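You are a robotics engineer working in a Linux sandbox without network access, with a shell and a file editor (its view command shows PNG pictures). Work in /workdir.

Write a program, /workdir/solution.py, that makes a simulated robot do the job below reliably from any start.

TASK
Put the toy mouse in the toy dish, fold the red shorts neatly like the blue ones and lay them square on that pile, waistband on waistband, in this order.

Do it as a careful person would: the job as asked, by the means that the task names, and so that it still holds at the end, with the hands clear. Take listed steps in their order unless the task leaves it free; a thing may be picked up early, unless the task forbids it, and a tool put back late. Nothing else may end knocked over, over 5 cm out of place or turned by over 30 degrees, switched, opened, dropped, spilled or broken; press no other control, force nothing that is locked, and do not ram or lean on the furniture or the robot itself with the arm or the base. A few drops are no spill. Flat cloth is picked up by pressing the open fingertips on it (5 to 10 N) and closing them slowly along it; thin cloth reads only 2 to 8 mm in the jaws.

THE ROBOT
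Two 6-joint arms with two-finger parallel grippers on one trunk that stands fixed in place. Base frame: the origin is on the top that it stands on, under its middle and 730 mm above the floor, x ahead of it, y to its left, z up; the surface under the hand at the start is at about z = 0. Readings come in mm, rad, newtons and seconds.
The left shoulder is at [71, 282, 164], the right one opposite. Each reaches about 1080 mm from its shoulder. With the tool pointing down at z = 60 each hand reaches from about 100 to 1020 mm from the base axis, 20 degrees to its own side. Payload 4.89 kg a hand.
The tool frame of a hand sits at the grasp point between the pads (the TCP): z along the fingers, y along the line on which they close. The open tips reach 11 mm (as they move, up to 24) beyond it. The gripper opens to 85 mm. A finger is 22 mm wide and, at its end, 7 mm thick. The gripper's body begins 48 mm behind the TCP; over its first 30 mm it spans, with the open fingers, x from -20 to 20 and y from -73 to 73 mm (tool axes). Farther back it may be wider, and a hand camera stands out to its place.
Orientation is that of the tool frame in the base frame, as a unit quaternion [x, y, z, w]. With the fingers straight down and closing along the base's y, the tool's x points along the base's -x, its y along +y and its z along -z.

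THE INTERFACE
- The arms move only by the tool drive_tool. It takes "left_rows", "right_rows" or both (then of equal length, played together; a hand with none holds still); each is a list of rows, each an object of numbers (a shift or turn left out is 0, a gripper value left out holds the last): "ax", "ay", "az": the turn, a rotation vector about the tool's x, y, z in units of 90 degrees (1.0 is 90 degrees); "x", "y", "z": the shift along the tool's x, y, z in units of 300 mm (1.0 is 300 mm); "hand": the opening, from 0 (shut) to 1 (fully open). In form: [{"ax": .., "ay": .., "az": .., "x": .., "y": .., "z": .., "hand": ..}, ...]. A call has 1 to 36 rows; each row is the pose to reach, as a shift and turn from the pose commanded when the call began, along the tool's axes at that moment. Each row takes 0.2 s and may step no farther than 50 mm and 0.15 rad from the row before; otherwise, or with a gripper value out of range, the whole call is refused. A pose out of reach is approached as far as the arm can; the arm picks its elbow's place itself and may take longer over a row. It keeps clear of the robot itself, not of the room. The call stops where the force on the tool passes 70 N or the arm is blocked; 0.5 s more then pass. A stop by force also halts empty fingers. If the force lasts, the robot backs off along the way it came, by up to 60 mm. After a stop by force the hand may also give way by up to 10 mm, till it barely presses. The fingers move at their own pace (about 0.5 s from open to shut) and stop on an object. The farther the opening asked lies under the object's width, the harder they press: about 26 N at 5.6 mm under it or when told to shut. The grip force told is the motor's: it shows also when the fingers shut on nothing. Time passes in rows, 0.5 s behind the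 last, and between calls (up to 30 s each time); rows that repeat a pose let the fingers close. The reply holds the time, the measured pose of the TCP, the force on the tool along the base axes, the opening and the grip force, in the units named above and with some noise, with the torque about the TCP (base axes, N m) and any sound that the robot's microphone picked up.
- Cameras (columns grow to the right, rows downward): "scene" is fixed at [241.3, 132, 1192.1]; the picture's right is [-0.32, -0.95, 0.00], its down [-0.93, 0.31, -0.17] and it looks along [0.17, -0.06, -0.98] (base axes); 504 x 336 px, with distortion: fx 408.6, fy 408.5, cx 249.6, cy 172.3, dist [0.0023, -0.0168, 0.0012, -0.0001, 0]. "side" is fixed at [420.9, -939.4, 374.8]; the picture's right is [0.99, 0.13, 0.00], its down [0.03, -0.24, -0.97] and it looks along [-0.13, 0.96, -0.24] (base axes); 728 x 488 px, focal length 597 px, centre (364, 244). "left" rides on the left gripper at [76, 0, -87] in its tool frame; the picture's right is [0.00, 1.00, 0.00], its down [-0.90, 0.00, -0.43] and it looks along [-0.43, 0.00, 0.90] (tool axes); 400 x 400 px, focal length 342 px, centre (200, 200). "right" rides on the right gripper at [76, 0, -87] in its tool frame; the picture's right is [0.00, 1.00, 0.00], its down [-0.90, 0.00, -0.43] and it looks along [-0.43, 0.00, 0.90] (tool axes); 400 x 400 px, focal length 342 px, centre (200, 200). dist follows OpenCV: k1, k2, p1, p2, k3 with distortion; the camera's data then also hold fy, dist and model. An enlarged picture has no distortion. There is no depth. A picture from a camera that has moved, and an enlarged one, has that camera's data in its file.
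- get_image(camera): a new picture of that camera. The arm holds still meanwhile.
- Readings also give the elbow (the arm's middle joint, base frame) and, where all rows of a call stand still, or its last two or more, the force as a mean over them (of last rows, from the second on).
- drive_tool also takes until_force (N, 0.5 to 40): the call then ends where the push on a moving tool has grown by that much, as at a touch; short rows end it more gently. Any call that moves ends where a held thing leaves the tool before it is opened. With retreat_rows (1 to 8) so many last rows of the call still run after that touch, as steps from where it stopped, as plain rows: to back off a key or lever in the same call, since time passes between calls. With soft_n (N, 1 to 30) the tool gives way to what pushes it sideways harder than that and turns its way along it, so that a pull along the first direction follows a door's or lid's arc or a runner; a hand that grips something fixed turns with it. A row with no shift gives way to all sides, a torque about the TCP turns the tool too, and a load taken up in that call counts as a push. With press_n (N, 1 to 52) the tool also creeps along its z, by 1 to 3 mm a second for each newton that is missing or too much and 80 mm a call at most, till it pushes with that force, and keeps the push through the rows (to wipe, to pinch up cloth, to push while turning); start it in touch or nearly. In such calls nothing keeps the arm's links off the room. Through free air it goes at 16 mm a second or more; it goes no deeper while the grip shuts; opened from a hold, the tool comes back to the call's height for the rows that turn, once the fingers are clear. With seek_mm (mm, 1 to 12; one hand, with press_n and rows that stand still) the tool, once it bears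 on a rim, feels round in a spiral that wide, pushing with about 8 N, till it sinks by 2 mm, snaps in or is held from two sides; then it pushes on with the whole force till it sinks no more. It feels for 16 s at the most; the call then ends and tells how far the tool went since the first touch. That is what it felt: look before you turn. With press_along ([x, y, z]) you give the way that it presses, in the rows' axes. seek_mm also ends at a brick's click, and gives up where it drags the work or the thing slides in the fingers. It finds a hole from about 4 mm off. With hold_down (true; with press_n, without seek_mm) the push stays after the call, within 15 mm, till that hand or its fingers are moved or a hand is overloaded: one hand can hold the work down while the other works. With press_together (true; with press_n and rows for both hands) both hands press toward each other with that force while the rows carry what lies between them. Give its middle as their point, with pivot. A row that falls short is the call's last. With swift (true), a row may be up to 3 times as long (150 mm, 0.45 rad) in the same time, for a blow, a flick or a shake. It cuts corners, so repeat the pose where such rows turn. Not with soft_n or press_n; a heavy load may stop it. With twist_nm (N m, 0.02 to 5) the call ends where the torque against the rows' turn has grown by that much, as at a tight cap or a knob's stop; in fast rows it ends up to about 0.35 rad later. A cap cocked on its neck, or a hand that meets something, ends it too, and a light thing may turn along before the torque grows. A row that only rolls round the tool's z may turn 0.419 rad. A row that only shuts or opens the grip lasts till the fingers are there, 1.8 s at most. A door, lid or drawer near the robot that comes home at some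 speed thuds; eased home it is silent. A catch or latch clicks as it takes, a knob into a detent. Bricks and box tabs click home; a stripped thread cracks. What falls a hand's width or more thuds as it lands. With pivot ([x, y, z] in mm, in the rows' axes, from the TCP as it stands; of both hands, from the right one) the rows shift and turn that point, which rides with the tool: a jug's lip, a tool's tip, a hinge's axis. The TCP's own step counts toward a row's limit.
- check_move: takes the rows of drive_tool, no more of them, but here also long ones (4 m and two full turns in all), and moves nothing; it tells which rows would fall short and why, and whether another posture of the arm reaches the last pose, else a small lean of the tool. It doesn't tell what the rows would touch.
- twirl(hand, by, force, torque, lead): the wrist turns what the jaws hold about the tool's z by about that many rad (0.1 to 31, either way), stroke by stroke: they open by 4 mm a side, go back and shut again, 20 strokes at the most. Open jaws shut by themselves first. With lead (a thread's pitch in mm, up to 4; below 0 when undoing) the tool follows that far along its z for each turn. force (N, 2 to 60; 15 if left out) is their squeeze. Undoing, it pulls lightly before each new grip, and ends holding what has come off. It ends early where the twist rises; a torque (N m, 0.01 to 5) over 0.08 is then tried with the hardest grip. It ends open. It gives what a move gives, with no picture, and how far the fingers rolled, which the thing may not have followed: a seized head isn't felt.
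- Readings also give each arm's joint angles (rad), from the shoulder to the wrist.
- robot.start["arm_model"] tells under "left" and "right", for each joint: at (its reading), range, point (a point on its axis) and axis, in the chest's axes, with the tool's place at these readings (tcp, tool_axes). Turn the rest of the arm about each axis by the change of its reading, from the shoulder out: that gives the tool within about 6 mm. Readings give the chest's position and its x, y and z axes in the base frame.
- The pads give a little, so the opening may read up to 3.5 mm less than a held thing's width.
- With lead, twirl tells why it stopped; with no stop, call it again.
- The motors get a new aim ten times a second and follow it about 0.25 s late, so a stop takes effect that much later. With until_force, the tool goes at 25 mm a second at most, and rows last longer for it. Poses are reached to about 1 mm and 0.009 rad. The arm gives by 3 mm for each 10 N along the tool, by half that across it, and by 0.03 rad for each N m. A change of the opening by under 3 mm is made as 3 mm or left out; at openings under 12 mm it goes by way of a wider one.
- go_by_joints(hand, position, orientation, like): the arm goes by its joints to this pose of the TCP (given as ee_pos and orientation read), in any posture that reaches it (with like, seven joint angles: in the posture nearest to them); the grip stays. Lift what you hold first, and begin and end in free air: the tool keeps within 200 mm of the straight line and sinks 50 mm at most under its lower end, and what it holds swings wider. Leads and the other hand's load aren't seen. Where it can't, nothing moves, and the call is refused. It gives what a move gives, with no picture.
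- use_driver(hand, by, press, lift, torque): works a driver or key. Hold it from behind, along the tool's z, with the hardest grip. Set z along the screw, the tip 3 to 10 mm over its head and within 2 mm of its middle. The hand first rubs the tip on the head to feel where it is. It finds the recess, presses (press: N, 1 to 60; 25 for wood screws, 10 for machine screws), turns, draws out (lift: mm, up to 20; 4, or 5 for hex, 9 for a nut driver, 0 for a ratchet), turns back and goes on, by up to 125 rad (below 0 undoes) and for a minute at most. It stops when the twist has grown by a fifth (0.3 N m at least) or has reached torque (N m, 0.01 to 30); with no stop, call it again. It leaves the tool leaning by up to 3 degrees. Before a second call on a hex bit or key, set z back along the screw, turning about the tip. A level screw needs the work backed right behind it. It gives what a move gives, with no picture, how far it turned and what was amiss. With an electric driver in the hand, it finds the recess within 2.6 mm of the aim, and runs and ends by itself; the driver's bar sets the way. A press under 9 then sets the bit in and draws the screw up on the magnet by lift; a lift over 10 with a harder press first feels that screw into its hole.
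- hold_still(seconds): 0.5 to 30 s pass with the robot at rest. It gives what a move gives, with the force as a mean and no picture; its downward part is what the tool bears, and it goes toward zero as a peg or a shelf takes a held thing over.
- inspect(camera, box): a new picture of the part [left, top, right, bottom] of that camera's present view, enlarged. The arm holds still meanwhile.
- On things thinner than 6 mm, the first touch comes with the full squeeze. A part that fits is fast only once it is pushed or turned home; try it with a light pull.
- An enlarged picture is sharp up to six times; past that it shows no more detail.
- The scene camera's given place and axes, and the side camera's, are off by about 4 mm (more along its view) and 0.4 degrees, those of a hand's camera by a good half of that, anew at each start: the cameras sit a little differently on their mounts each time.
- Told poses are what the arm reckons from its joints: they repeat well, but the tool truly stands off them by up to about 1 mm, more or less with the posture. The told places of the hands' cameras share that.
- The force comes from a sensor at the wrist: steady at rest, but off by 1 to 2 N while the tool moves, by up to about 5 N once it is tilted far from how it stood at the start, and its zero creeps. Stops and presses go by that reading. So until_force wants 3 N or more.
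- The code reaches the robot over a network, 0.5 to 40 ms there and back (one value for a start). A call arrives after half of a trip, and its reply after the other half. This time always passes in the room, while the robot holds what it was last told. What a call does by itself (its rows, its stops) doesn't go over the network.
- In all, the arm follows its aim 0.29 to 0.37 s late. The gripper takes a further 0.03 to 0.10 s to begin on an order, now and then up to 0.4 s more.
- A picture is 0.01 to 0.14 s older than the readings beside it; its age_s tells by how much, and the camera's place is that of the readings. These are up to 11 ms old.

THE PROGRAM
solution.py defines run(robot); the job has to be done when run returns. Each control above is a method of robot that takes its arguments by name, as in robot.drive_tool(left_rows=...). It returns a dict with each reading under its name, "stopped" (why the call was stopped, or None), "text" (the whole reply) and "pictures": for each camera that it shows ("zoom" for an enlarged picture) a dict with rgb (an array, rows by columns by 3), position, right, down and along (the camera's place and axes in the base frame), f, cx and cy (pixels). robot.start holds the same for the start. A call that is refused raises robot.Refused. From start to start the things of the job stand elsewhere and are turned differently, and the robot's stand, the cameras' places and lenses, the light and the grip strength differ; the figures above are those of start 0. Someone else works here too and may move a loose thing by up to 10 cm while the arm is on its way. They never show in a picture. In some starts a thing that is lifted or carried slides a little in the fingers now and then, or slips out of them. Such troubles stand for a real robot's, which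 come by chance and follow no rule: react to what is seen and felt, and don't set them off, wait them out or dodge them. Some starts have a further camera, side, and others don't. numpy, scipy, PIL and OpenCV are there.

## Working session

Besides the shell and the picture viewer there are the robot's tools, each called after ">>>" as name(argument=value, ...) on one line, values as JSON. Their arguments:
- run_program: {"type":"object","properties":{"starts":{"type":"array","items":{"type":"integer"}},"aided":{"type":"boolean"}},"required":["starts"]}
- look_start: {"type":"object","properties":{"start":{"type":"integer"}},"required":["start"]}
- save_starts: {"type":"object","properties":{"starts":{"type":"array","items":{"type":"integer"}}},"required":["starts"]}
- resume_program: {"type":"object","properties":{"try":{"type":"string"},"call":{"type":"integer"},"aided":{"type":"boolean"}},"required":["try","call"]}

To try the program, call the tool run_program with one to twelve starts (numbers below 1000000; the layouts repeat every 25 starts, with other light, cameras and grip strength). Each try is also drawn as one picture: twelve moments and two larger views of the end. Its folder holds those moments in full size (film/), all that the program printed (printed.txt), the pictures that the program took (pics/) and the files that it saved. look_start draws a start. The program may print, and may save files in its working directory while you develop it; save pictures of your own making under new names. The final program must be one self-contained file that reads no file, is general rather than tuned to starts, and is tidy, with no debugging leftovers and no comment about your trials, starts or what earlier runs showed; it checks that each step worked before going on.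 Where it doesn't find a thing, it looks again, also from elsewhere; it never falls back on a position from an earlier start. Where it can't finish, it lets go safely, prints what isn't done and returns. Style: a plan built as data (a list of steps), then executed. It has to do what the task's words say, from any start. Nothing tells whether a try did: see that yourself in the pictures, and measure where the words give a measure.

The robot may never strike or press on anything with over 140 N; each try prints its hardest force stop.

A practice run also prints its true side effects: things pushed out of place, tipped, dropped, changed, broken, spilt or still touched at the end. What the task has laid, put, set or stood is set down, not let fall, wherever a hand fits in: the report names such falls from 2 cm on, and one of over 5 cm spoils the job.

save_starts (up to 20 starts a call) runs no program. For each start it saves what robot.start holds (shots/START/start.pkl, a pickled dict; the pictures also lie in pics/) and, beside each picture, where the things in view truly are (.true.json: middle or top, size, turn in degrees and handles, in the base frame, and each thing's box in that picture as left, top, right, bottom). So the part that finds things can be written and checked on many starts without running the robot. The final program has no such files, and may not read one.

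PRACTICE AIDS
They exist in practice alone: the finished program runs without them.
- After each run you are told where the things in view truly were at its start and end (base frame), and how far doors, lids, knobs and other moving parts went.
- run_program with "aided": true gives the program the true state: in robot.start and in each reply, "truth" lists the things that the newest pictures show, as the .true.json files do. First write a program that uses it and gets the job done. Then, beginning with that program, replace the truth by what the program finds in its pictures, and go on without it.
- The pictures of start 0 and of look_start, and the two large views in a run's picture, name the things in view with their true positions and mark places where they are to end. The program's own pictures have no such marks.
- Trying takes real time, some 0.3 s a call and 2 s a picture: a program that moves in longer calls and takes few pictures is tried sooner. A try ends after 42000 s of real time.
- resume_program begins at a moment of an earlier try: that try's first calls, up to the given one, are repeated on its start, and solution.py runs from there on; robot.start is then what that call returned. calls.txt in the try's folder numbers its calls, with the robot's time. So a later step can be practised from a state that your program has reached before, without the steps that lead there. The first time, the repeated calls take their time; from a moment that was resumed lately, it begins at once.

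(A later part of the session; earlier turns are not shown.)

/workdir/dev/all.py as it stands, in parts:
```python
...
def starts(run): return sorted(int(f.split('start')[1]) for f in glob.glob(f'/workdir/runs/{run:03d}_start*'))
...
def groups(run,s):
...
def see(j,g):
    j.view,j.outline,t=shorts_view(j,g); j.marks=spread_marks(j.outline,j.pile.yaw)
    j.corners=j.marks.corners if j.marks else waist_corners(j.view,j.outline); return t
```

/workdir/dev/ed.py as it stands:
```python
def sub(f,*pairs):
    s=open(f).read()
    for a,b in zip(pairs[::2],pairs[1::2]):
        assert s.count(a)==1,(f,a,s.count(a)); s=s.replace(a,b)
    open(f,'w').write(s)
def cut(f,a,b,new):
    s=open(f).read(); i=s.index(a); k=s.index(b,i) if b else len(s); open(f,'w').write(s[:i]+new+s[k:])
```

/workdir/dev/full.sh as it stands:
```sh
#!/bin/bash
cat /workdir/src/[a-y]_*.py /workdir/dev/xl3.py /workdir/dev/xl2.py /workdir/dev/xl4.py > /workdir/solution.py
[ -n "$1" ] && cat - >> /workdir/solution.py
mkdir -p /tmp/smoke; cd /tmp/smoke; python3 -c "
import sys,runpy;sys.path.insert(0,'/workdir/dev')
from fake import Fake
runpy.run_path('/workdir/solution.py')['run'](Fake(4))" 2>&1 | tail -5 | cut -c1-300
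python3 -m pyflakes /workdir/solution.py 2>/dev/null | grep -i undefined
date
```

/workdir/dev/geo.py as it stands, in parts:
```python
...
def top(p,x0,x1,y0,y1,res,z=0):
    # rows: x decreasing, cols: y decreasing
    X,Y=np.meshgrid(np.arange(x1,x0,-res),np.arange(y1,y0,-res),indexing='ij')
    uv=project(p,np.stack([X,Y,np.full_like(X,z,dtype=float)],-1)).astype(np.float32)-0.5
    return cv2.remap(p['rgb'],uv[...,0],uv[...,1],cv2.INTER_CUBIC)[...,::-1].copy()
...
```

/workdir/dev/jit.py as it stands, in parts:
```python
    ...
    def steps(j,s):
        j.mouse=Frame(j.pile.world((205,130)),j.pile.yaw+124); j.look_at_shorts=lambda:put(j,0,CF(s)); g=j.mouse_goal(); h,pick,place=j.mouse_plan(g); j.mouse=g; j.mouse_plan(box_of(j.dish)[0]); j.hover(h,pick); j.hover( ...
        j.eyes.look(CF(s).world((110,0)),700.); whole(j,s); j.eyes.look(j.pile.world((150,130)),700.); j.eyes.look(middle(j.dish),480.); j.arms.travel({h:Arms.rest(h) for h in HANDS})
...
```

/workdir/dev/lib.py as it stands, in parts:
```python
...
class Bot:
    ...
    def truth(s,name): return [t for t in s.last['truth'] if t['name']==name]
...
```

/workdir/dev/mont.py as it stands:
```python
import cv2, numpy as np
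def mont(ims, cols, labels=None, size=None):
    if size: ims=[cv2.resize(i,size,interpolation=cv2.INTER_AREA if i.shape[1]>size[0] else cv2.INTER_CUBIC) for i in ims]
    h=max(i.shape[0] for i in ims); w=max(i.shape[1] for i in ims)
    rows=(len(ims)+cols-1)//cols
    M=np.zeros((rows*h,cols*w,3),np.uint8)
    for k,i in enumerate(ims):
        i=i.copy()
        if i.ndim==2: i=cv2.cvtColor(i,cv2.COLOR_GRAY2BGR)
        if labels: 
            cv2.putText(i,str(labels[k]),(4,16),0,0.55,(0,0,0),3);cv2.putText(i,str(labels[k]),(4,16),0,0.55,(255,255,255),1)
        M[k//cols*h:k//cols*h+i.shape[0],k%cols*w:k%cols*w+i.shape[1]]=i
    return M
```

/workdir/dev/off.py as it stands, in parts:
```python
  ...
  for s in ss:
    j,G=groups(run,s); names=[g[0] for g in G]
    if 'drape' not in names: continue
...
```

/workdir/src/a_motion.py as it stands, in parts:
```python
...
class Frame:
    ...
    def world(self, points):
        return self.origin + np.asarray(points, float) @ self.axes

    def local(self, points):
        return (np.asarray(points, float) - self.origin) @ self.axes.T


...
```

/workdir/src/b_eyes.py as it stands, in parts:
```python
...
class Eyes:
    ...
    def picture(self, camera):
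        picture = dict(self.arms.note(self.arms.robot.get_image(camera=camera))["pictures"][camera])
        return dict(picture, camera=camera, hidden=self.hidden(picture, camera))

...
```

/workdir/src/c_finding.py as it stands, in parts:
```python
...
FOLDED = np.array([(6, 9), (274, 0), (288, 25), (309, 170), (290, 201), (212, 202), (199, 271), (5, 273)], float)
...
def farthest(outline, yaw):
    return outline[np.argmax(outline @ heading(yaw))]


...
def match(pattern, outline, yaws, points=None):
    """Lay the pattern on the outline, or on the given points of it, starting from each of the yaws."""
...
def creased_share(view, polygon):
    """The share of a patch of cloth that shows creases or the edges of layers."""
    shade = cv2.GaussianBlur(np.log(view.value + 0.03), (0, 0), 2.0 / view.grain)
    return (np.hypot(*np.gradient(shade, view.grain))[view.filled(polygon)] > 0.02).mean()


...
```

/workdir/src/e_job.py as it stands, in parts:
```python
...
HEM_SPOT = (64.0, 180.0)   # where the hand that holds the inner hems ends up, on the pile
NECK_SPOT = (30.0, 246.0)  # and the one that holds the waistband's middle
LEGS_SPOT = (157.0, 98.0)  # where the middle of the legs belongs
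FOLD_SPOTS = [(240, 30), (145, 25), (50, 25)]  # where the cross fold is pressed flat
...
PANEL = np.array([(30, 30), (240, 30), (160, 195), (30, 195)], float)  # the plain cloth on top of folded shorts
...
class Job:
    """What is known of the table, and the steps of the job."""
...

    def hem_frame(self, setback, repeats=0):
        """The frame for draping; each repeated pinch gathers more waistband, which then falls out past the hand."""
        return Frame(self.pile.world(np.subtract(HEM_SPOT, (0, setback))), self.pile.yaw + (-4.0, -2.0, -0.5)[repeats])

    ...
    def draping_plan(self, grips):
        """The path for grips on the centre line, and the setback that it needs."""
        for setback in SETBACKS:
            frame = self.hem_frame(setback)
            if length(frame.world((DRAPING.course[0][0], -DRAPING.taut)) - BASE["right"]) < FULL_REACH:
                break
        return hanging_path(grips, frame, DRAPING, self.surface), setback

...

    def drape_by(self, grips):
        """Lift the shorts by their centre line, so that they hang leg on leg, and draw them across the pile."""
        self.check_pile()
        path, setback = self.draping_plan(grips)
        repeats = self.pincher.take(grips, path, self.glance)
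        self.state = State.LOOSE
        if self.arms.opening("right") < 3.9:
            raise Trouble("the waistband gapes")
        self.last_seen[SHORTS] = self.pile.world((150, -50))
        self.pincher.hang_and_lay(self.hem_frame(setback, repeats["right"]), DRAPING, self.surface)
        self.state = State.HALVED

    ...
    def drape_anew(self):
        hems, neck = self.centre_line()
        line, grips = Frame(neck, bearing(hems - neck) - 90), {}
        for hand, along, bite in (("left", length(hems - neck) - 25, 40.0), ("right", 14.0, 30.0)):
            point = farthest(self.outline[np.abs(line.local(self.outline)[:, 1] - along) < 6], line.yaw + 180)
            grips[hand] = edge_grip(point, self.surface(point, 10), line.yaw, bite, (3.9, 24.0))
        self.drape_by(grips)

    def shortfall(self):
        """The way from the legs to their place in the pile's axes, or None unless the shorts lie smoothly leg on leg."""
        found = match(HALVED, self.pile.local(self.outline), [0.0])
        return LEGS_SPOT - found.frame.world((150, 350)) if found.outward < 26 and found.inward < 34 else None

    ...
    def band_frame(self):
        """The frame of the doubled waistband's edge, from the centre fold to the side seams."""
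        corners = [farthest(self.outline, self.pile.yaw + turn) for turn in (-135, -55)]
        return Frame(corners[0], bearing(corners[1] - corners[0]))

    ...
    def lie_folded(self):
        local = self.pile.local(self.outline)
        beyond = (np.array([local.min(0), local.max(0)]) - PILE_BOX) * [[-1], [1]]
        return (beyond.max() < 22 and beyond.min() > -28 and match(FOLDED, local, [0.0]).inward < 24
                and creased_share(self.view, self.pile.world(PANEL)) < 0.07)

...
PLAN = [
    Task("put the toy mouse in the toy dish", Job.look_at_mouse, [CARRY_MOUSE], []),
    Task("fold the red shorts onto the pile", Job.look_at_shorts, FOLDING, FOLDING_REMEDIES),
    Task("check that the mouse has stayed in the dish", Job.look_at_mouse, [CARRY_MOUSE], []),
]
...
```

View /workdir/v/a.png

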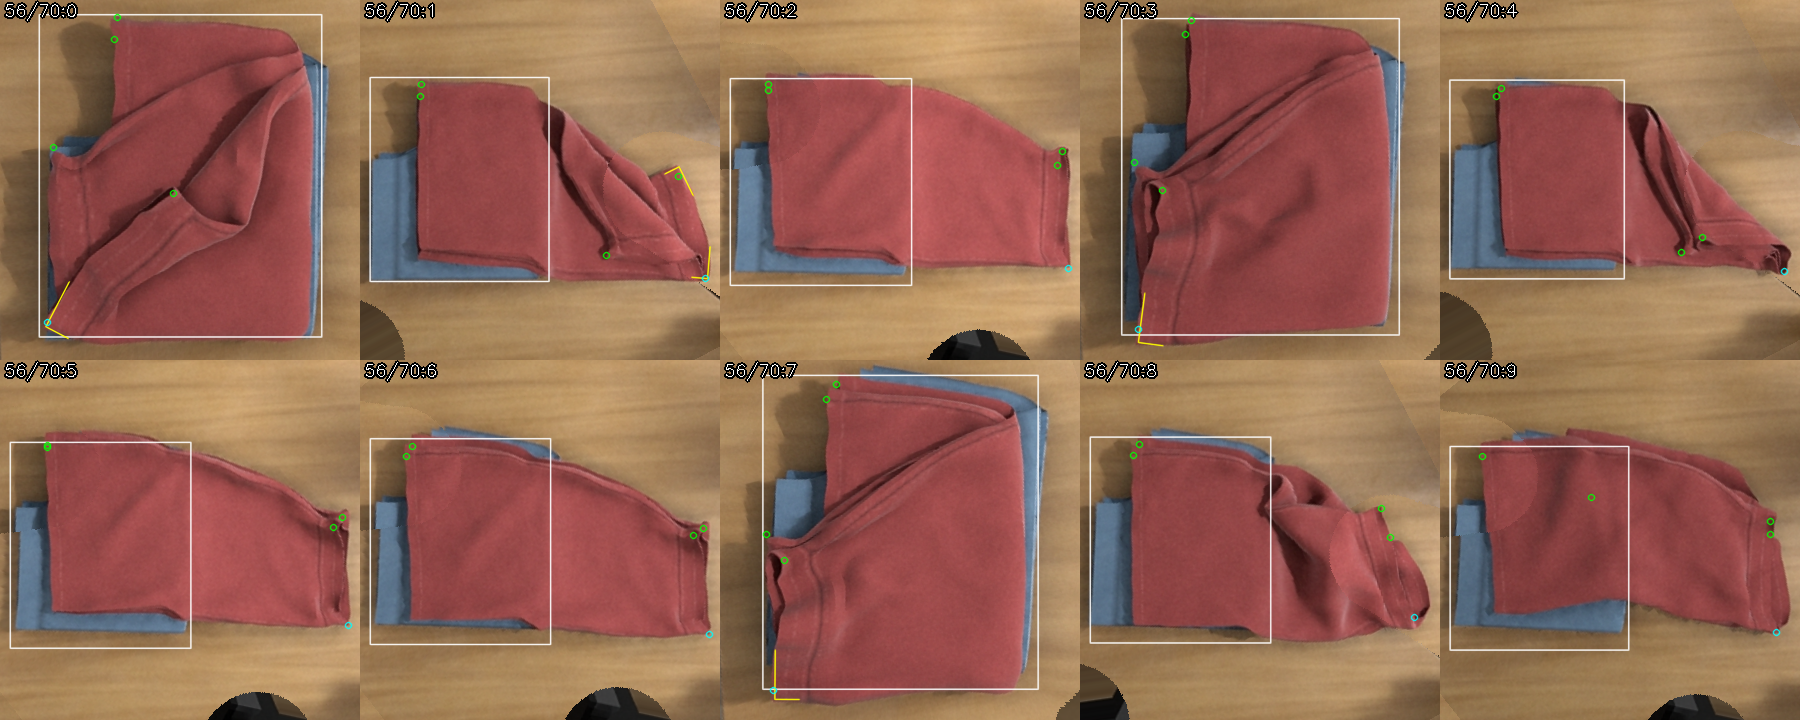

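```bash
cd /workdir && cat > dev/fin.py <<'E'
# fin.py RUN[:start].. : measures of each look after a turn
exec(open('/workdir/dev/all.py').read())
for a in sys.argv[1:]:
  run=int(a.split(':')[0])
  for s in ([int(a.split(':')[1])] if ':' in a else starts(run)):
    j,G=groups(run,s)
    for k,g in enumerate(G):
        if g[0]!='turn_waist': continue
        see(j,G[k-1][1]); b=j.band_frame(); ends=j.pile.local([farthest(j.outline,j.pile.yaw+t) for t in(-135,-55)]); sf=j.shortfall()
        t=see(j,g[1]); l=j.pile.local(j.outline); m=match(FOLDED,l,[0.0]); top=l[l[:,1]>235]
        if not len(top): continue
        print(run,s,'before: band r %.0f..%.0f w %.0f %.0f'%(*ends[:,0],*ends[:,1]),'short',sf,'| r %.0f..%.0f w %.0f..%.0f'%(l[:,0].min(),l[:,0].max(),l[:,1].min(),l[:,1].max()),'band r %.0f..%.0f'%(top[:,0].min(),top[:,0].max()),'in %.0f crease %.2f'%(m.inward,creased_share(j.view,j.pile.world(PANEL))),'top %d'%t['top_z'] if t else '')
E
python3 dev/fin.py 53 54:55 54:70 54:80 56; awk '/STEP turn_waist$/{n++} n==1' runs/056_start70/log.txt | grep -v "^red" | cut -c1-200 | head -18; PX=300 python3 dev/last.py 6 53
```

```text
53 50 before: band r 13..209 w -251 -251 short [-6.2 -0. ] | r -3..315 w -0..270 band r -3..192 in 12 crease 0.00 top 68
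53 51 before: band r 23..206 w -252 -256 short [-9.6  0.6] | r 1..320 w 2..276 band r 3..197 in 15 crease 0.01 top 70
53 53 before: band r 8..197 w -253 -263 short [-5.2  3.7] | r 0..311 w -0..269 band r 1..195 in 12 crease 0.01 top 69
53 54 before: band r 7..196 w -229 -243 short [ -8.  -14.9] | r -3..301 w 9..281 band r -2..187 in 18 crease 0.01 top 68
53 59 before: band r 13..183 w -249 -257 short [0.4 1.4] | r -8..306 w 7..282 band r -8..186 in 18 crease 0.00 top 67
53 61 before: band r 14..205 w -249 -259 short [-2.8  1.1] | r 3..315 w 3..273 band r 6..203 in 9 crease 0.05 top 64
53 63 before: band r 13..196 w -242 -249 short [-2.6 -2.5] | r -4..313 w 10..287 band r -4..192 in 16 crease 0.00 top 71
53 64 before: band r 4..189 w -243 -256 short [-6.2 -1.5] | r -4..320 w -0..266 band r -0..189 in 12 crease 0.02 top 80
53 65 before: band r 14..202 w -246 -256 short [-5.9  1.5] | r -5..318 w 2..272 band r -5..189 in 13 crease 0.00 top 65
53 66 before: band r 11..200 w -246 -250 short [-9. -3.] | r 6..319 w 6..281 band r 6..199 in 14 crease 0.00 top 67
53 68 before: band r 1..191 w -254 -262 short [-1.1  9.7] | r -2..309 w 0..278 band r -2..192 in 16 crease 0.01 top 69
53 72 before: band r 2..182 w -236 -252 short [-3.1 -9.9] | r -7..306 w 3..279 band r -0..188 in 15 crease 0.00 top 64
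54 55 before: band r -1..196 w -245 -261 short [-0.9 -0.8] | r -4..317 w 5..279 band r -3..196 in 12 crease 0.01 top 66
54 70 before: band r 10..203 w -248 -256 short [-8.6 -1. ] | r -7..314 w 8..271 band r -3..181 in 17 crease 0.27 top 82
54 80 before: band r 1..189 w -231 -251 short [-1.8 -8.5] | r 3..307 w 4..270 band r 9..195 in 14 crease 0.02 top 70
56 70 before: band r 30..209 w -242 -241 short [-17.4 -12.8] | r -10..321 w 8..266 band r -10..168 in 30 crease 0.04 top 84
56 70 before: band r 18..186 w -244 -244 short [ -8.9 -12.5] | r -16..318 w 11..275 band r -13..154 in 37 crease 0.01 top 84
STEP turn_waist
54 t369.2(2281) travel<take<turn_by_the_ends  | l [341, 331, 107, -38, 2, -10] F[ 0.9 -0.8 -0.3] o43.9 | r [462, 226, 106, 123, -6, 7] F[-0.1  1.7  0.3] o64.3
55 t370.3(2284) approach<take<turn_by_the_ends  | l [342, 330, 44, -38, 2, -11] F[0.6 0.1 0.6] o43.9 | r [462, 227, 41, 123, -5, 8] F[0.8 1.2 0.8] o64.3
56 t372.6(2296) approach<take<turn_by_the_ends  | l [342, 330, 4, -38, 3, -12] F[ 0.7 -0.7  0.1] o44.4 | r [462, 227, 1, 122, -5, 9] F[0.7 1.2 0.6] o64.3
57 t372.6(2297) picture<wrapped<glance  | l [342, 330, 4, -38, 3, -12] F[ 0.7 -0.7  0.1] o44.4 | r [462, 227, 1, 122, -5, 9] F[0.7 1.2 0.6] o64.3
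58 t372.6(2298) picture<wrapped<glance  | l [342, 330, 4, -38, 3, -12] F[ 0.7 -0.7  0.1] o44.4 | r [462, 227, 1, 122, -5, 9] F[0.7 1.2 0.6] o64.3
59 t373.7(2313) pinch<pinched<take  | l [343, 329, 3, -38, 3, -11] F[-1.1  1.   7.5] o44.9 | r [462, 227, 0, 122, -5, 9] F[-0.8 -2.3  8.6] o65.5
60 t375.8(2349) pinch<pinched<take  | l [351, 324, 4, -38, 3, -12] F[-2.   0.6  6.9] o16.8 | r [452, 241, 4, 123, -5, 9] F[ 2.6 -1.8  6.4] o15.6
61 t377.2(2375) pinch<pinched<take  | l [358, 318, 27, -38, 3, -12] F[-0.4  0.3 -0.4] o5.5 | r [447, 249, 26, 123, -5, 9] F[1.7 0.9 0.2] o6.0
62 t380.4(2427) carry<carried<turn_by_the_ends  | l [463, 411, 173, 33, 6, -20] F[ 0.7 -1.5 -1.4] o5.5 | r [519, 348, 174, 53, -4, 19] F[1.4 1.5 0.4] o6.0
63 t383.6(2496) carry<carried<turn_by_the_ends  | l [580, 543, 72, 103, 3, -14] F[ 1.1 -1.1 -0.1] o5.5 | r [645, 469, 74, -18, 18, 42] F[2.6 0.3 1.2] o6.0
RELEASE ['right'] [5.5, 6.0] span 99
64 t384.7(2517) grip<release<release  | l [580, 543, 72, 102, 3, -14] F[ 1.1 -1.2  0. ] o5.5 | r [646, 470, 74, -18, 18, 42] F[3.3 0.1 1.1] o31.9
65 t386.2(2544) release<release<turn_by_the_ends  | l [580, 543, 72, 102, 3, -14] F[ 0.9 -1.  -0.2] o5.5 | r [641, 431, 144, -18, 17, 39] F[3.6 1.  0.7] o31.9
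66 t388.1(2577) turn_by_the_ends<turn_waist<act  | l [682, 646, 43, 103, 2, -9] F[-0.3 -1.6  0.3] o5.5 | r [595, 390, 204, -18, 11, 26] F[2.2 0.6 1.1] o31.9
RELEASE ['left'] [5.5, 31.9] span 270
67 t389.2(2595) grip<release<release  | l [682, 646, 43, 102, 2, -9] F[ 0.7 -0.4 -0.2] o31.7 | r [595, 390, 204, -18, 11, 26] F[2.5 0.5 0.8] o31.9
68 t390.5(2614) release<release<turn_by_the_ends  | l [683, 647, 113, 102, 2, -9] F[ 0.7 -0.3 -1.1] o31.7 | r [595, 390, 204, -18, 11, 26] F[2.3 0.7 0.6] o31.9
```

View /workdir/v/a.png

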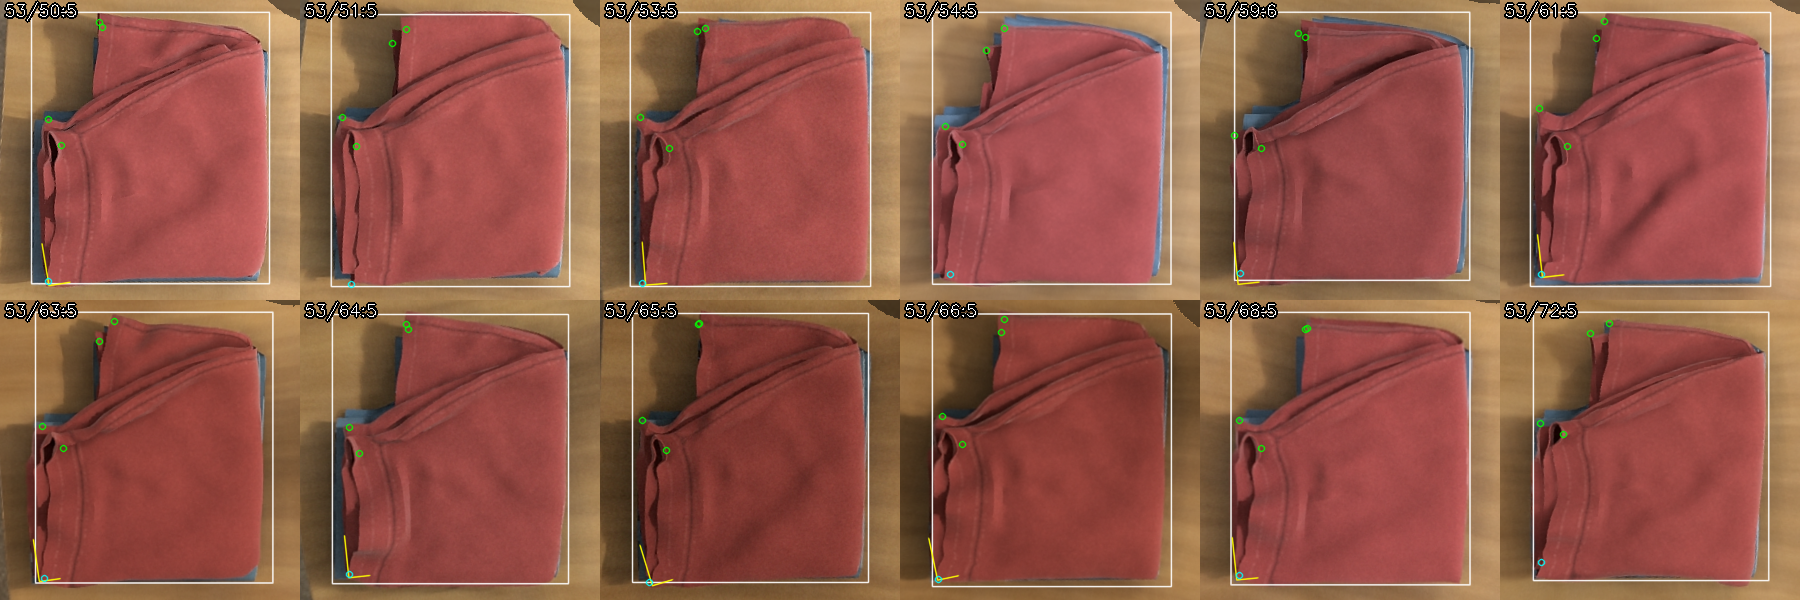

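```bash
cd /workdir && python3 - <<'E'
exec(open('dev/ed.py').read())
f='src/e_job.py'
sub(f,'NECK_SPOT = (30.0, 246.0)','NECK_SPOT = (36.0, 246.0)',
'match(FOLDED, local, [0.0]).inward < 24','match(FOLDED, local, [0.0]).inward < 30',
'''    def hem_frame(self, setback, repeats=0):''','''    def hem_frame(self, shift, repeats=0):''',
'np.subtract(HEM_SPOT, (0, setback))','np.add(HEM_SPOT, shift)',
'frame = self.hem_frame(setback)','frame = self.hem_frame((0, -setback))',
'def drape_by(self, grips):','def drape_by(self, grips, inset=0.0):',
'self.hem_frame(setback, repeats["right"])','self.hem_frame((-inset, -inset - setback), repeats["right"])',
'        self.drape_by(grips)\n','        self.drape_by(grips, inset=12.0)\n')
E
cat > dev/batch.py <<'E'
PLAN[1]=PLAN[1]._replace(steps=[PLAN[1].steps[0]._replace(tries=0)]+PLAN[1].steps[1:-1]+[PLAN[1].steps[-1]._replace(tries=2)])
def _top(j):
    j.eyes.picture('scene'); t=truth(j.arms,'red shorts'); return t[0]['top_z'] if t else -1
_pf=Job.press_fold
def _press(j):
    tops=[_top(j)]; _pf(j); tops.append(_top(j)); keep=list(FOLD_SPOTS)
    FOLD_SPOTS[:]=[(135,243),(60,243)]
    try: _pf(j); tops.append(_top(j))
    finally: FOLD_SPOTS[:]=keep; print('tops',*tops)
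Job.press_fold=_press
E
dev/full.sh x < dev/batch.py | tail -2; python3 dev/dry.py 3 14
```

```text
real 5 s
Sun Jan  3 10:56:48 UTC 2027
3 w0 | l m0 w0 | lr m2 FAIL TypeError("'>' not supported between instances of 'NoneType' and 'floa['spread'] w2 4s
14 w0 | l m0 w0 | lr m3 FAIL TypeError("'>' not supported between instances of 'NoneType' and 'floa['spread'] w3 3s
```

>>> run_program(starts=[139,145,132,130,149,148,146,142,131,147,134,135], aided=true)

```text
start 139: the program ran to its end; ended at 464 s after 286 calls; force stops 0; side effects: none; picture: runs/057_start139/film.png
truly, at the start (base frame, mm): toy mouse middle [694.0, 326.0, 45.0], turned 70.0 degrees; toy dish top [276.0, -254.0, 4.0], turned 19.0 degrees; red shorts middle [323.0, 151.0, 34.0], its own corners (two of the hem, then the upper outer ends) [[355.0, 118.0, 1.0], [418.0, 231.0, 1.0], [331.0, 287.0, 5.0], [228.0, 178.0, 2.0]], the middle of its top edge [347.0, 225.0, 1.0], 18% lying open; folded blue shorts middle [670.0, 360.0, 24.0], turned -54.0 degrees; folded blue shorts middle [659.0, 347.0, 8.0], turned -57.0 degrees; toy dish middle [276.0, -254.0, 15.0], turned 19.0 degrees
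truly, at the end (base frame, mm): toy mouse middle [278.0, -252.0, 19.0], turned -161.0 degrees; toy dish top [276.0, -254.0, 4.0], turned 19.0 degrees; red shorts middle [632.0, 368.0, 42.0], its own corners (two of the hem, then the upper outer ends) [[785.0, 308.0, 34.0], [779.0, 275.0, 39.0], [776.0, 405.0, 34.0], [726.0, 400.0, 58.0]], the middle of its top edge [688.0, 538.0, 43.0], 30% lying open
Could not carry the mouse to the dish: a move ended short (stopped in row 29 (left hand): the held thing left the tool; the commanded pose is now the measured one).
Could not carry the mouse to the dish: a move ended short (stopped in row 9 (right hand): the held thing left the tool; the commanded pose is now the measured one).
tops 74.0 73.0 67.0
tops 73.0 72.0 67.0
move_m move_m move_m uncove (l3.5) spread (l5.5 r5.1) close_ (l2.7) drape (l3.5 r4.3) (r6.6) turn_w (l4.7 r4.3) [4.7 4.3] [4.7 4.3] turn_w_b (l3.5) drape_ (l3.9 r7.4) (l3.9) (l4.7) turn_w (l6.2 r7.4) [6.2 7.0] [5.9 7.0]
L14 r 1..313 w -10..263 t463
real 3245 s

start 145: the program ran to its end; ended at 257 s after 155 calls; force stops 0; side effects: none; picture: runs/057_start145/film.png
truly, at the start (base frame, mm): toy mouse middle [717.0, 453.0, 45.0], turned 76.0 degrees; toy dish top [296.0, -122.0, 4.0], turned 25.0 degrees; red shorts middle [371.0, 241.0, 34.0], its own corners (two of the hem, then the upper outer ends) [[391.0, 199.0, 1.0], [487.0, 288.0, 1.0], [420.0, 368.0, 5.0], [289.0, 295.0, 2.0]], the middle of its top edge [417.0, 304.0, 1.0], 18% lying open; toy dish middle [296.0, -122.0, 15.0], turned 25.0 degrees; folded blue shorts middle [690.0, 484.0, 24.0], turned -48.0 degrees; folded blue shorts middle [682.0, 463.0, 8.0], turned -50.0 degrees
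truly, at the end (base frame, mm): toy mouse middle [292.0, -121.0, 17.0], turned 24.0 degrees; toy dish top [296.0, -122.0, 4.0], turned 25.0 degrees; red shorts middle [669.0, 485.0, 42.0], its own corners (two of the hem, then the upper outer ends) [[829.0, 434.0, 34.0], [831.0, 409.0, 37.0], [797.0, 536.0, 34.0], [775.0, 541.0, 54.0]], the middle of its top edge [669.0, 668.0, 43.0], 30% lying open
tops 72.0 70.0 66.0
move_m uncove (l4.7) spread (l8.3 r3.6) close_ (l2.3) drape (l3.6 r6.8) turn_w (l4.7 r6.0) [4.7 6.0] [4.7 5.2]
L20 r -3..320 w 1..273 t257
real 1974 s

start 132: the program ran to its end; ended at 263 s after 164 calls; force stops 0; side effects: none; picture: runs/057_start132/film.png
truly, at the start (base frame, mm): toy mouse middle [779.0, 299.0, 45.0], turned 83.0 degrees; toy dish top [285.0, -175.0, 4.0], turned 74.0 degrees; red shorts middle [364.0, 177.0, 34.0], its own corners (two of the hem, then the upper outer ends) [[382.0, 134.0, 1.0], [481.0, 219.0, 1.0], [419.0, 302.0, 5.0], [284.0, 235.0, 2.0]], the middle of its top edge [412.0, 238.0, 1.0], 18% lying open; folded blue shorts middle [748.0, 327.0, 24.0], turned -41.0 degrees; folded blue shorts middle [745.0, 306.0, 8.0], turned -43.0 degrees; toy dish middle [285.0, -175.0, 15.0], turned 74.0 degrees
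truly, at the end (base frame, mm): toy mouse middle [284.0, -177.0, 17.0], turned -106.0 degrees; toy dish top [285.0, -175.0, 4.0], turned 74.0 degrees; red shorts middle [731.0, 315.0, 42.0], its own corners (two of the hem, then the upper outer ends) [[896.0, 273.0, 34.0], [896.0, 253.0, 38.0], [864.0, 391.0, 35.0], [829.0, 393.0, 51.0]], the middle of its top edge [715.0, 511.0, 47.0], 30% lying open
tops 74.0 68.0 64.0
move_m uncove (l4.8) spread (l4.1 r3.1) close_ (l2.4) drape (l4.1 r8.2) (r7.1) turn_w (l5.1 r6.5) [4.8 5.4] [4.8 5.4]
L7 r 0..323 w -4..266 t263
real 2104 s

start 130: the program ran to its end; ended at 47 s after 37 calls; force stops 0; side effects: none; picture: runs/057_start130/film.png
truly, at the start (base frame, mm): toy mouse middle [387.0, 570.0, 45.0], turned 133.0 degrees; toy dish top [461.0, -193.0, 4.0], turned 77.0 degrees; red shorts middle [326.0, 190.0, 34.0], its own corners (two of the hem, then the upper outer ends) [[373.0, 187.0, 1.0], [344.0, 314.0, 1.0], [242.0, 297.0, 5.0], [238.0, 147.0, 2.0]], the middle of its top edge [295.0, 262.0, 1.0], 18% lying open; toy dish middle [461.0, -193.0, 15.0], turned 77.0 degrees
truly, at the end (base frame, mm): toy mouse middle [387.0, 570.0, 45.0], turned 133.0 degrees; toy dish top [461.0, -193.0, 4.0], turned 77.0 degrees; red shorts middle [326.0, 190.0, 34.0], its own corners (two of the hem, then the upper outer ends) [[373.0, 187.0, 1.0], [344.0, 314.0, 1.0], [242.0, 297.0, 5.0], [238.0, 147.0, 2.0]], the middle of its top edge [295.0, 262.0, 1.0], 18% lying open; folded blue shorts middle [346.0, 564.0, 24.0], turned 9.0 degrees; folded blue shorts middle [357.0, 549.0, 8.0], turned 7.0 degrees; toy fish middle [503.0, -815.0, 13.0], turned 175.0 degrees; label feeder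 middle [334.0, -860.0, 40.0], turned 90.0 degrees; pate can middle [605.0, -815.0, 17.0], turned 90.0 degrees
Stopped: the toy mouse was not found.
Not done: put the toy mouse in the toy dish.
Not done: fold the red shorts onto the pile.
Not done: check that the mouse has stayed in the dish.

real 70 s

start 149: the program ran to its end; ended at 267 s after 166 calls; force stops 0; side effects: none; picture: runs/057_start149/film.png
truly, at the start (base frame, mm): toy mouse middle [526.0, 342.0, 45.0], turned 129.0 degrees; toy dish top [620.0, -485.0, 4.0], turned 66.0 degrees; red shorts middle [296.0, -65.0, 34.0], its own corners (two of the hem, then the upper outer ends) [[342.0, -63.0, 1.0], [298.0, 59.0, 1.0], [198.0, 30.0, 5.0], [213.0, -119.0, 2.0]], the middle of its top edge [255.0, 2.0, 1.0], 18% lying open; toy dish middle [620.0, -485.0, 15.0], turned 66.0 degrees; folded blue shorts middle [485.0, 340.0, 24.0], turned 5.0 degrees; folded blue shorts middle [498.0, 323.0, 8.0], turned 2.0 degrees
truly, at the end (base frame, mm): toy mouse middle [615.0, -478.0, 17.0], turned -113.0 degrees; toy dish top [620.0, -485.0, 4.0], turned 66.0 degrees; red shorts middle [468.0, 310.0, 43.0], its own corners (two of the hem, then the upper outer ends) [[599.0, 407.0, 35.0], [625.0, 379.0, 40.0], [492.0, 454.0, 34.0], [509.0, 420.0, 59.0]], the middle of its top edge [352.0, 444.0, 43.0], 30% lying open; toy dish middle [620.0, -485.0, 15.0], turned 66.0 degrees
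tops 70.0 69.0 68.0
move_m uncove (l2.0) spread (l5.3 r7.9) close_ (r3.3) drape (l4.4 r7.9) (r5.5) turn_w (l3.3 r5.5) [2.9 5.3] [2.9 5.3]
L24 r -9..309 w -12..268 t267
real 2104 s

start 148: the program ran to its end; ended at 264 s after 160 calls; force stops 0; side effects: none; picture: runs/057_start148/film.png
truly, at the start (base frame, mm): toy mouse middle [574.0, 375.0, 45.0], turned 138.0 degrees; toy dish top [678.0, -359.0, 4.0], turned 72.0 degrees; red shorts middle [337.0, -13.0, 34.0], its own corners (two of the hem, then the upper outer ends) [[383.0, -21.0, 1.0], [365.0, 108.0, 1.0], [261.0, 100.0, 5.0], [245.0, -49.0, 2.0]], the middle of its top edge [311.0, 61.0, 1.0], 18% lying open; folded blue shorts middle [534.0, 366.0, 24.0], turned 15.0 degrees; folded blue shorts middle [542.0, 350.0, 8.0], turned 12.0 degrees; toy dish middle [678.0, -359.0, 15.0], turned 72.0 degrees
truly, at the end (base frame, mm): toy mouse middle [680.0, -360.0, 17.0], turned 87.0 degrees; toy dish top [678.0, -359.0, 4.0], turned 72.0 degrees; red shorts middle [521.0, 343.0, 42.0], its own corners (two of the hem, then the upper outer ends) [[650.0, 459.0, 34.0], [652.0, 453.0, 50.0], [525.0, 490.0, 34.0], [517.0, 464.0, 50.0]], the middle of its top edge [383.0, 450.0, 47.0], 29% lying open
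tops 73.0 73.0 71.0
move_m uncove (l2.4) spread (l3.2 r8.3) close_ (l2.4) drape (l4.4 r8.8) (r6.0) turn_w (l4.4 r6.5) [4.4 6.5] [4.4 6.5]
L23 r -1..308 w -1..271 t264
real 2130 s

start 146: the program ran to its end; ended at 177 s after 78 calls; force stops 0; side effects: none; picture: runs/057_start146/film.png
truly, at the start (base frame, mm): toy mouse middle [503.0, 955.0, 45.0], turned 127.0 degrees; toy dish top [512.0, 166.0, 4.0], turned 119.0 degrees; red shorts middle [368.0, 549.0, 34.0], its own corners (two of the hem, then the upper outer ends) [[414.0, 542.0, 1.0], [395.0, 670.0, 1.0], [292.0, 661.0, 5.0], [276.0, 512.0, 2.0]], the middle of its top edge [342.0, 623.0, 1.0], 18% lying open; toy dish middle [512.0, 166.0, 15.0], turned 119.0 degrees
truly, at the end (base frame, mm): toy mouse middle [506.0, 172.0, 17.0], turned -61.0 degrees; toy dish top [512.0, 166.0, 4.0], turned 119.0 degrees; red shorts middle [284.0, 469.0, 32.0], its own corners (two of the hem, then the upper outer ends) [[195.0, 416.0, 5.0], [278.0, 503.0, 1.0], [283.0, 577.0, 1.0], [257.0, 492.0, 58.0]], the middle of its top edge [206.0, 487.0, 40.0], 15% lying open; label feeder middle [384.0, -510.0, 40.0], turned 90.0 degrees; treat box middle [552.0, -555.0, 18.0], turned 93.0 degrees; toy fish middle [553.0, -465.0, 13.0], turned 175.0 degrees; catnip tin middle [655.0, -555.0, 20.0], turned 90.0 degrees
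Could not spread the shorts by their waistband: the left hand has no hold of the shorts.
Stopped: it did not work to bring both waist corners into view.
Not done: fold the red shorts onto the pile.
Not done: check that the mouse has stayed in the dish.
move_m uncove (l4.5) spread (l6.1 r2.9)
L21 r -141..56 w -461..-199 t176
real 1038 s

start 142: the program ran to its end; ended at 286 s after 172 calls; force stops 0; side effects: none; picture: runs/057_start142/film.png
truly, at the start (base frame, mm): toy mouse middle [748.0, 448.0, 45.0], turned 85.0 degrees; toy dish top [235.0, -236.0, 4.0], turned 53.0 degrees; red shorts middle [422.0, 197.0, 34.0], its own corners (two of the hem, then the upper outer ends) [[455.0, 163.0, 1.0], [518.0, 277.0, 1.0], [430.0, 333.0, 5.0], [328.0, 223.0, 2.0]], the middle of its top edge [447.0, 271.0, 1.0], 18% lying open; folded blue shorts middle [716.0, 475.0, 24.0], turned -38.0 degrees; folded blue shorts middle [712.0, 455.0, 8.0], turned -41.0 degrees
truly, at the end (base frame, mm): toy mouse middle [233.0, -231.0, 17.0], turned -128.0 degrees; toy dish top [235.0, -236.0, 4.0], turned 53.0 degrees; red shorts middle [693.0, 476.0, 42.0], its own corners (two of the hem, then the upper outer ends) [[859.0, 442.0, 34.0], [859.0, 421.0, 49.0], [815.0, 560.0, 34.0], [769.0, 546.0, 52.0]], the middle of its top edge [684.0, 656.0, 46.0], 29% lying open
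tops 72.0 67.0 66.0
move_m uncove (l2.3) spread (l4.3 r4.1) close_ (l2.3) drape (l3.5 r7.5) (r8.1) (r5.2) turn_w (l5.2 r7.2) [5.2 7.2] [5.2 7.2]
L17 r 4..311 w 2..280 t286
real 2270 s

start 131: the program ran to its end; ended at 282 s after 172 calls; force stops 0; side effects: none; picture: runs/057_start131/film.png
truly, at the start (base frame, mm): toy mouse middle [761.0, 269.0, 45.0], turned 74.0 degrees; toy dish top [299.0, -300.0, 4.0], turned 53.0 degrees; red shorts middle [366.0, 142.0, 34.0], its own corners (two of the hem, then the upper outer ends) [[390.0, 102.0, 1.0], [476.0, 200.0, 1.0], [403.0, 273.0, 5.0], [279.0, 189.0, 2.0]], the middle of its top edge [405.0, 210.0, 1.0], 18% lying open; folded blue shorts middle [736.0, 301.0, 24.0], turned -50.0 degrees; folded blue shorts middle [725.0, 283.0, 8.0], turned -53.0 degrees; toy dish middle [299.0, -300.0, 15.0], turned 53.0 degrees
truly, at the end (base frame, mm): toy mouse middle [303.0, -302.0, 17.0], turned -142.0 degrees; toy dish top [299.0, -300.0, 4.0], turned 53.0 degrees; red shorts middle [718.0, 302.0, 42.0], its own corners (two of the hem, then the upper outer ends) [[875.0, 226.0, 35.0], [859.0, 231.0, 51.0], [852.0, 353.0, 33.0], [828.0, 344.0, 61.0]], the middle of its top edge [753.0, 481.0, 49.0], 30% lying open
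tops 69.0 69.0 66.0
move_m uncove (l7.2) spread (l4.0 r3.6) close_ (l2.4) drape (l4.0 r7.6) (r4.8) (r6.8) turn_w (l6.0 r7.6) [6.0 7.6] [6.0 7.2]
L6 r 0..319 w 1..277 t282
real 2249 s

start 147: the program ran to its end; ended at 256 s after 156 calls; force stops 0; side effects: none; picture: runs/057_start147/film.png
truly, at the start (base frame, mm): toy mouse middle [512.0, 327.0, 45.0], turned 127.0 degrees; toy dish top [552.0, -492.0, 4.0], turned 78.0 degrees; red shorts middle [355.0, -82.0, 34.0], its own corners (two of the hem, then the upper outer ends) [[402.0, -78.0, 1.0], [354.0, 43.0, 1.0], [255.0, 11.0, 5.0], [275.0, -138.0, 2.0]], the middle of its top edge [313.0, -16.0, 1.0], 18% lying open; toy dish middle [552.0, -492.0, 15.0], turned 78.0 degrees; folded blue shorts middle [471.0, 325.0, 24.0], turned 3.0 degrees; folded blue shorts middle [484.0, 307.0, 8.0], turned 1.0 degrees
truly, at the end (base frame, mm): toy mouse middle [547.0, -488.0, 17.0], turned -102.0 degrees; toy dish top [552.0, -492.0, 4.0], turned 78.0 degrees; red shorts middle [452.0, 311.0, 43.0], its own corners (two of the hem, then the upper outer ends) [[573.0, 407.0, 47.0], [605.0, 386.0, 44.0], [495.0, 453.0, 34.0], [487.0, 429.0, 52.0]], the middle of its top edge [322.0, 437.0, 44.0], 29% lying open; toy dish middle [552.0, -492.0, 15.0], turned 78.0 degrees
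tops 72.0 63.0 63.0
move_m uncove (l3.6) spread (l3.9 r2.7) close_ (l4.5) drape (l5.1 r6.9) turn_w (l4.8 r6.9) [4.5 4.8] [4.5 4.8]
L22 r 3..307 w 9..280 t255
real 1871 s

start 134: the program ran to its end; ended at 256 s after 161 calls; force stops 0; side effects: none; picture: runs/057_start134/film.png
truly, at the start (base frame, mm): toy mouse middle [423.0, 424.0, 45.0], turned 136.0 degrees; toy dish top [600.0, -395.0, 4.0], turned 109.0 degrees; red shorts middle [337.0, 25.0, 34.0], its own corners (two of the hem, then the upper outer ends) [[382.0, 12.0, 1.0], [379.0, 142.0, 1.0], [275.0, 146.0, 5.0], [242.0, 0.0, 2.0]], the middle of its top edge [320.0, 101.0, 1.0], 18% lying open; toy dish middle [600.0, -395.0, 15.0], turned 109.0 degrees; folded blue shorts middle [383.0, 417.0, 24.0], turned 12.0 degrees; folded blue shorts middle [392.0, 403.0, 8.0], turned 9.0 degrees
truly, at the end (base frame, mm): toy mouse middle [594.0, -393.0, 17.0], turned 108.0 degrees; toy dish top [600.0, -395.0, 4.0], turned 109.0 degrees; red shorts middle [366.0, 401.0, 43.0], its own corners (two of the hem, then the upper outer ends) [[472.0, 512.0, 45.0], [510.0, 489.0, 44.0], [377.0, 548.0, 34.0], [378.0, 510.0, 52.0]], the middle of its top edge [221.0, 508.0, 50.0], 29% lying open; folded blue shorts middle [383.0, 417.0, 24.0], turned 12.0 degrees; folded blue shorts middle [392.0, 403.0, 8.0], turned 9.0 degrees
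tops 71.0 65.0 65.0
move_m uncove (l4.5) spread (l3.9 r3.6) close_ (l5.9) drape (l5.3 r4.8) (r6.7) turn_w (l4.5 r6.4) [4.5 6.4] [4.5 5.9]
L9 r 3..308 w 7..284 t255
real 2013 s

start 135: the program ran to its end; ended at 273 s after 167 calls; force stops 0; side effects: none; picture: runs/057_start135/film.png
truly, at the start (base frame, mm): toy mouse middle [556.0, 373.0, 45.0], turned 116.0 degrees; toy dish top [636.0, -444.0, 4.0], turned 83.0 degrees; red shorts middle [360.0, 6.0, 34.0], its own corners (two of the hem, then the upper outer ends) [[406.0, -4.0, 1.0], [396.0, 126.0, 1.0], [292.0, 124.0, 5.0], [267.0, -24.0, 2.0]], the middle of its top edge [340.0, 82.0, 1.0], 18% lying open; toy dish middle [636.0, -444.0, 15.0], turned 83.0 degrees; folded blue shorts middle [516.0, 379.0, 24.0], turned -8.0 degrees; folded blue shorts middle [518.0, 361.0, 8.0], turned -10.0 degrees
truly, at the end (base frame, mm): toy mouse middle [635.0, -442.0, 17.0], turned -97.0 degrees; toy dish top [636.0, -444.0, 4.0], turned 83.0 degrees; red shorts middle [498.0, 368.0, 44.0], its own corners (two of the hem, then the upper outer ends) [[621.0, 447.0, 49.0], [662.0, 415.0, 41.0], [559.0, 490.0, 34.0], [547.0, 453.0, 54.0]], the middle of its top edge [394.0, 505.0, 45.0], 28% lying open; folded blue shorts middle [516.0, 379.0, 24.0], turned -8.0 degrees
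Could not carry the mouse to the dish: the jaws missed the mouse.
tops 77.0 69.0 68.0
move_m move_m uncove (l3.2) spread (l8.0 r9.3) close_ (l3.8) drape (l3.8 r5.8) turn_w (l4.8 r7.0) [4.8 7.0] [4.8 7.0]
L10 r 10..312 w 3..274 t273
real 1877 s
```

```bash
cd /workdir; python3 dev/fin.py 57:139 57:145 57:132 57:149 57:148 57:142 57:131 57:147 57:134 57:135; sed -i 's/    j,G=groups(run,s); names=/    j,G=groups(run,s); names=/' dev/off.py; python3 dev/off.py 57 2>&1 | cut -c1-150; PX=300 python3 dev/last.py 6 57
```

```text
57 139 before: band r 20..189 w -249 -259 short [-24.7  -2.7] | r 9..342 w 3..283 band r 9..202 in 20 crease 0.02 top 67
57 139 before: band r 3..166 w -259 -264 short [7.8 9.9] | r 2..313 w -11..264 band r 14..191 in 18 crease 0.00 top 67
57 145 before: band r 20..193 w -247 -249 short [-8.8 -4.8] | r -3..321 w 1..274 band r -3..191 in 13 crease 0.01 top 66
57 132 before: band r 5..194 w -253 -263 short [-7.1  5.6] | r 0..323 w -5..267 band r 0..197 in 11 crease 0.01 top 64
57 149 before: band r -3..192 w -248 -241 short [-0.8 -2.7] | r -10..310 w -12..269 band r 7..200 in 17 crease 0.02 top 68
57 148 before: band r 5..192 w -253 -258 short [0.3 1.7] | r -2..308 w -2..272 band r 12..187 in 16 crease 0.00 top 71
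57 142 before: band r 4..179 w -248 -260 short [-7.1  1.6] | r 5..311 w 2..281 band r 5..192 in 20 crease 0.00 top 66
57 131 before: band r -9..169 w -237 -258 short [-4.  -0.4] | r 0..319 w 1..278 band r 14..204 in 13 crease 0.00 top 66
57 147 before: band r 11..193 w -242 -250 short [ -4.7 -11. ] | r 4..308 w 9..280 band r 4..200 in 10 crease 0.00 top 63
57 134 before: band r 0..180 w -241 -255 short [-1.6 -7.4] | r 3..308 w 7..284 band r 3..196 in 16 crease 0.00 top 65
57 135 before: band r 24..192 w -239 -243 short [ -9.6 -13.7] | r 10..313 w 4..275 band r 11..197 in 23 crease 0.01 top 68
57 131 spread: neck +0 corners 183 -166 | left r165 z33 right r167 z1 off -2 neck r-12 | end [190 264 182 240] (l4.0 r7.6) (r4.8) (r6.8)  (l6.0 r7.6)
57 132 spread: neck +11 corners 183 -162 | left r198 z36 right r170 z1 off +28 neck r9 | end [200 265 173 243] (l4.1 r8.2) (r7.1)  (l5.1 r6.5)
57 134 spread: neck -4 corners 186 -168 | left r183 z37 right r182 z1 off +1 neck r6 | end [180 273 173 235] (l5.3 r4.8) (r6.7)  (l4.5 r6.4)
57 135 spread: neck -4 corners 183 -161 | left r189 z40 right r184 z1 off +5 neck r11 | end [187 256 180 218] (l3.8 r5.8)  (l4.8 r7.0)
57 139 spread: neck +0 corners 188 -162 | left r186 z46 right r173 z1 off +13 neck r5 | end [184 275 167 226] (l3.5 r4.3) (r6.6)  (l4.7 r4.3)
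57 142 spread: neck -5 corners 186 -169 | left r179 z35 right r177 z1 off +2 neck r4 | end [183 271 156 231] (l3.5 r7.5) (r8.1) (r5.2)  (l5.2 r7.2)
57 145 spread: neck +4 corners 191 -165 | left r194 z48 right r180 z2 off +13 neck r17 | end [192 253 173 240] (l3.6 r6.8)  (l4.7 r6.0)
57 147 spread: neck -0 corners 190 -168 | left r195 z33 right r186 z1 off +9 neck r15 | end [193 270 183 246] (l5.1 r6.9)  (l4.8 r6.9)
57 148 spread: neck -6 corners 184 -170 | left r183 z33 right r182 z7 off +1 neck r10 | end [183 265 169 242] (l4.4 r8.8) (r6.0)  (l4.4 r6.5)
57 149 spread: neck -8 corners 182 -181 | left r171 z28 right r182 z1 off -11 neck r8 | end [178 257 192 221] (l4.4 r7.9) (r5.5)  (l3.3 r5.5)
```

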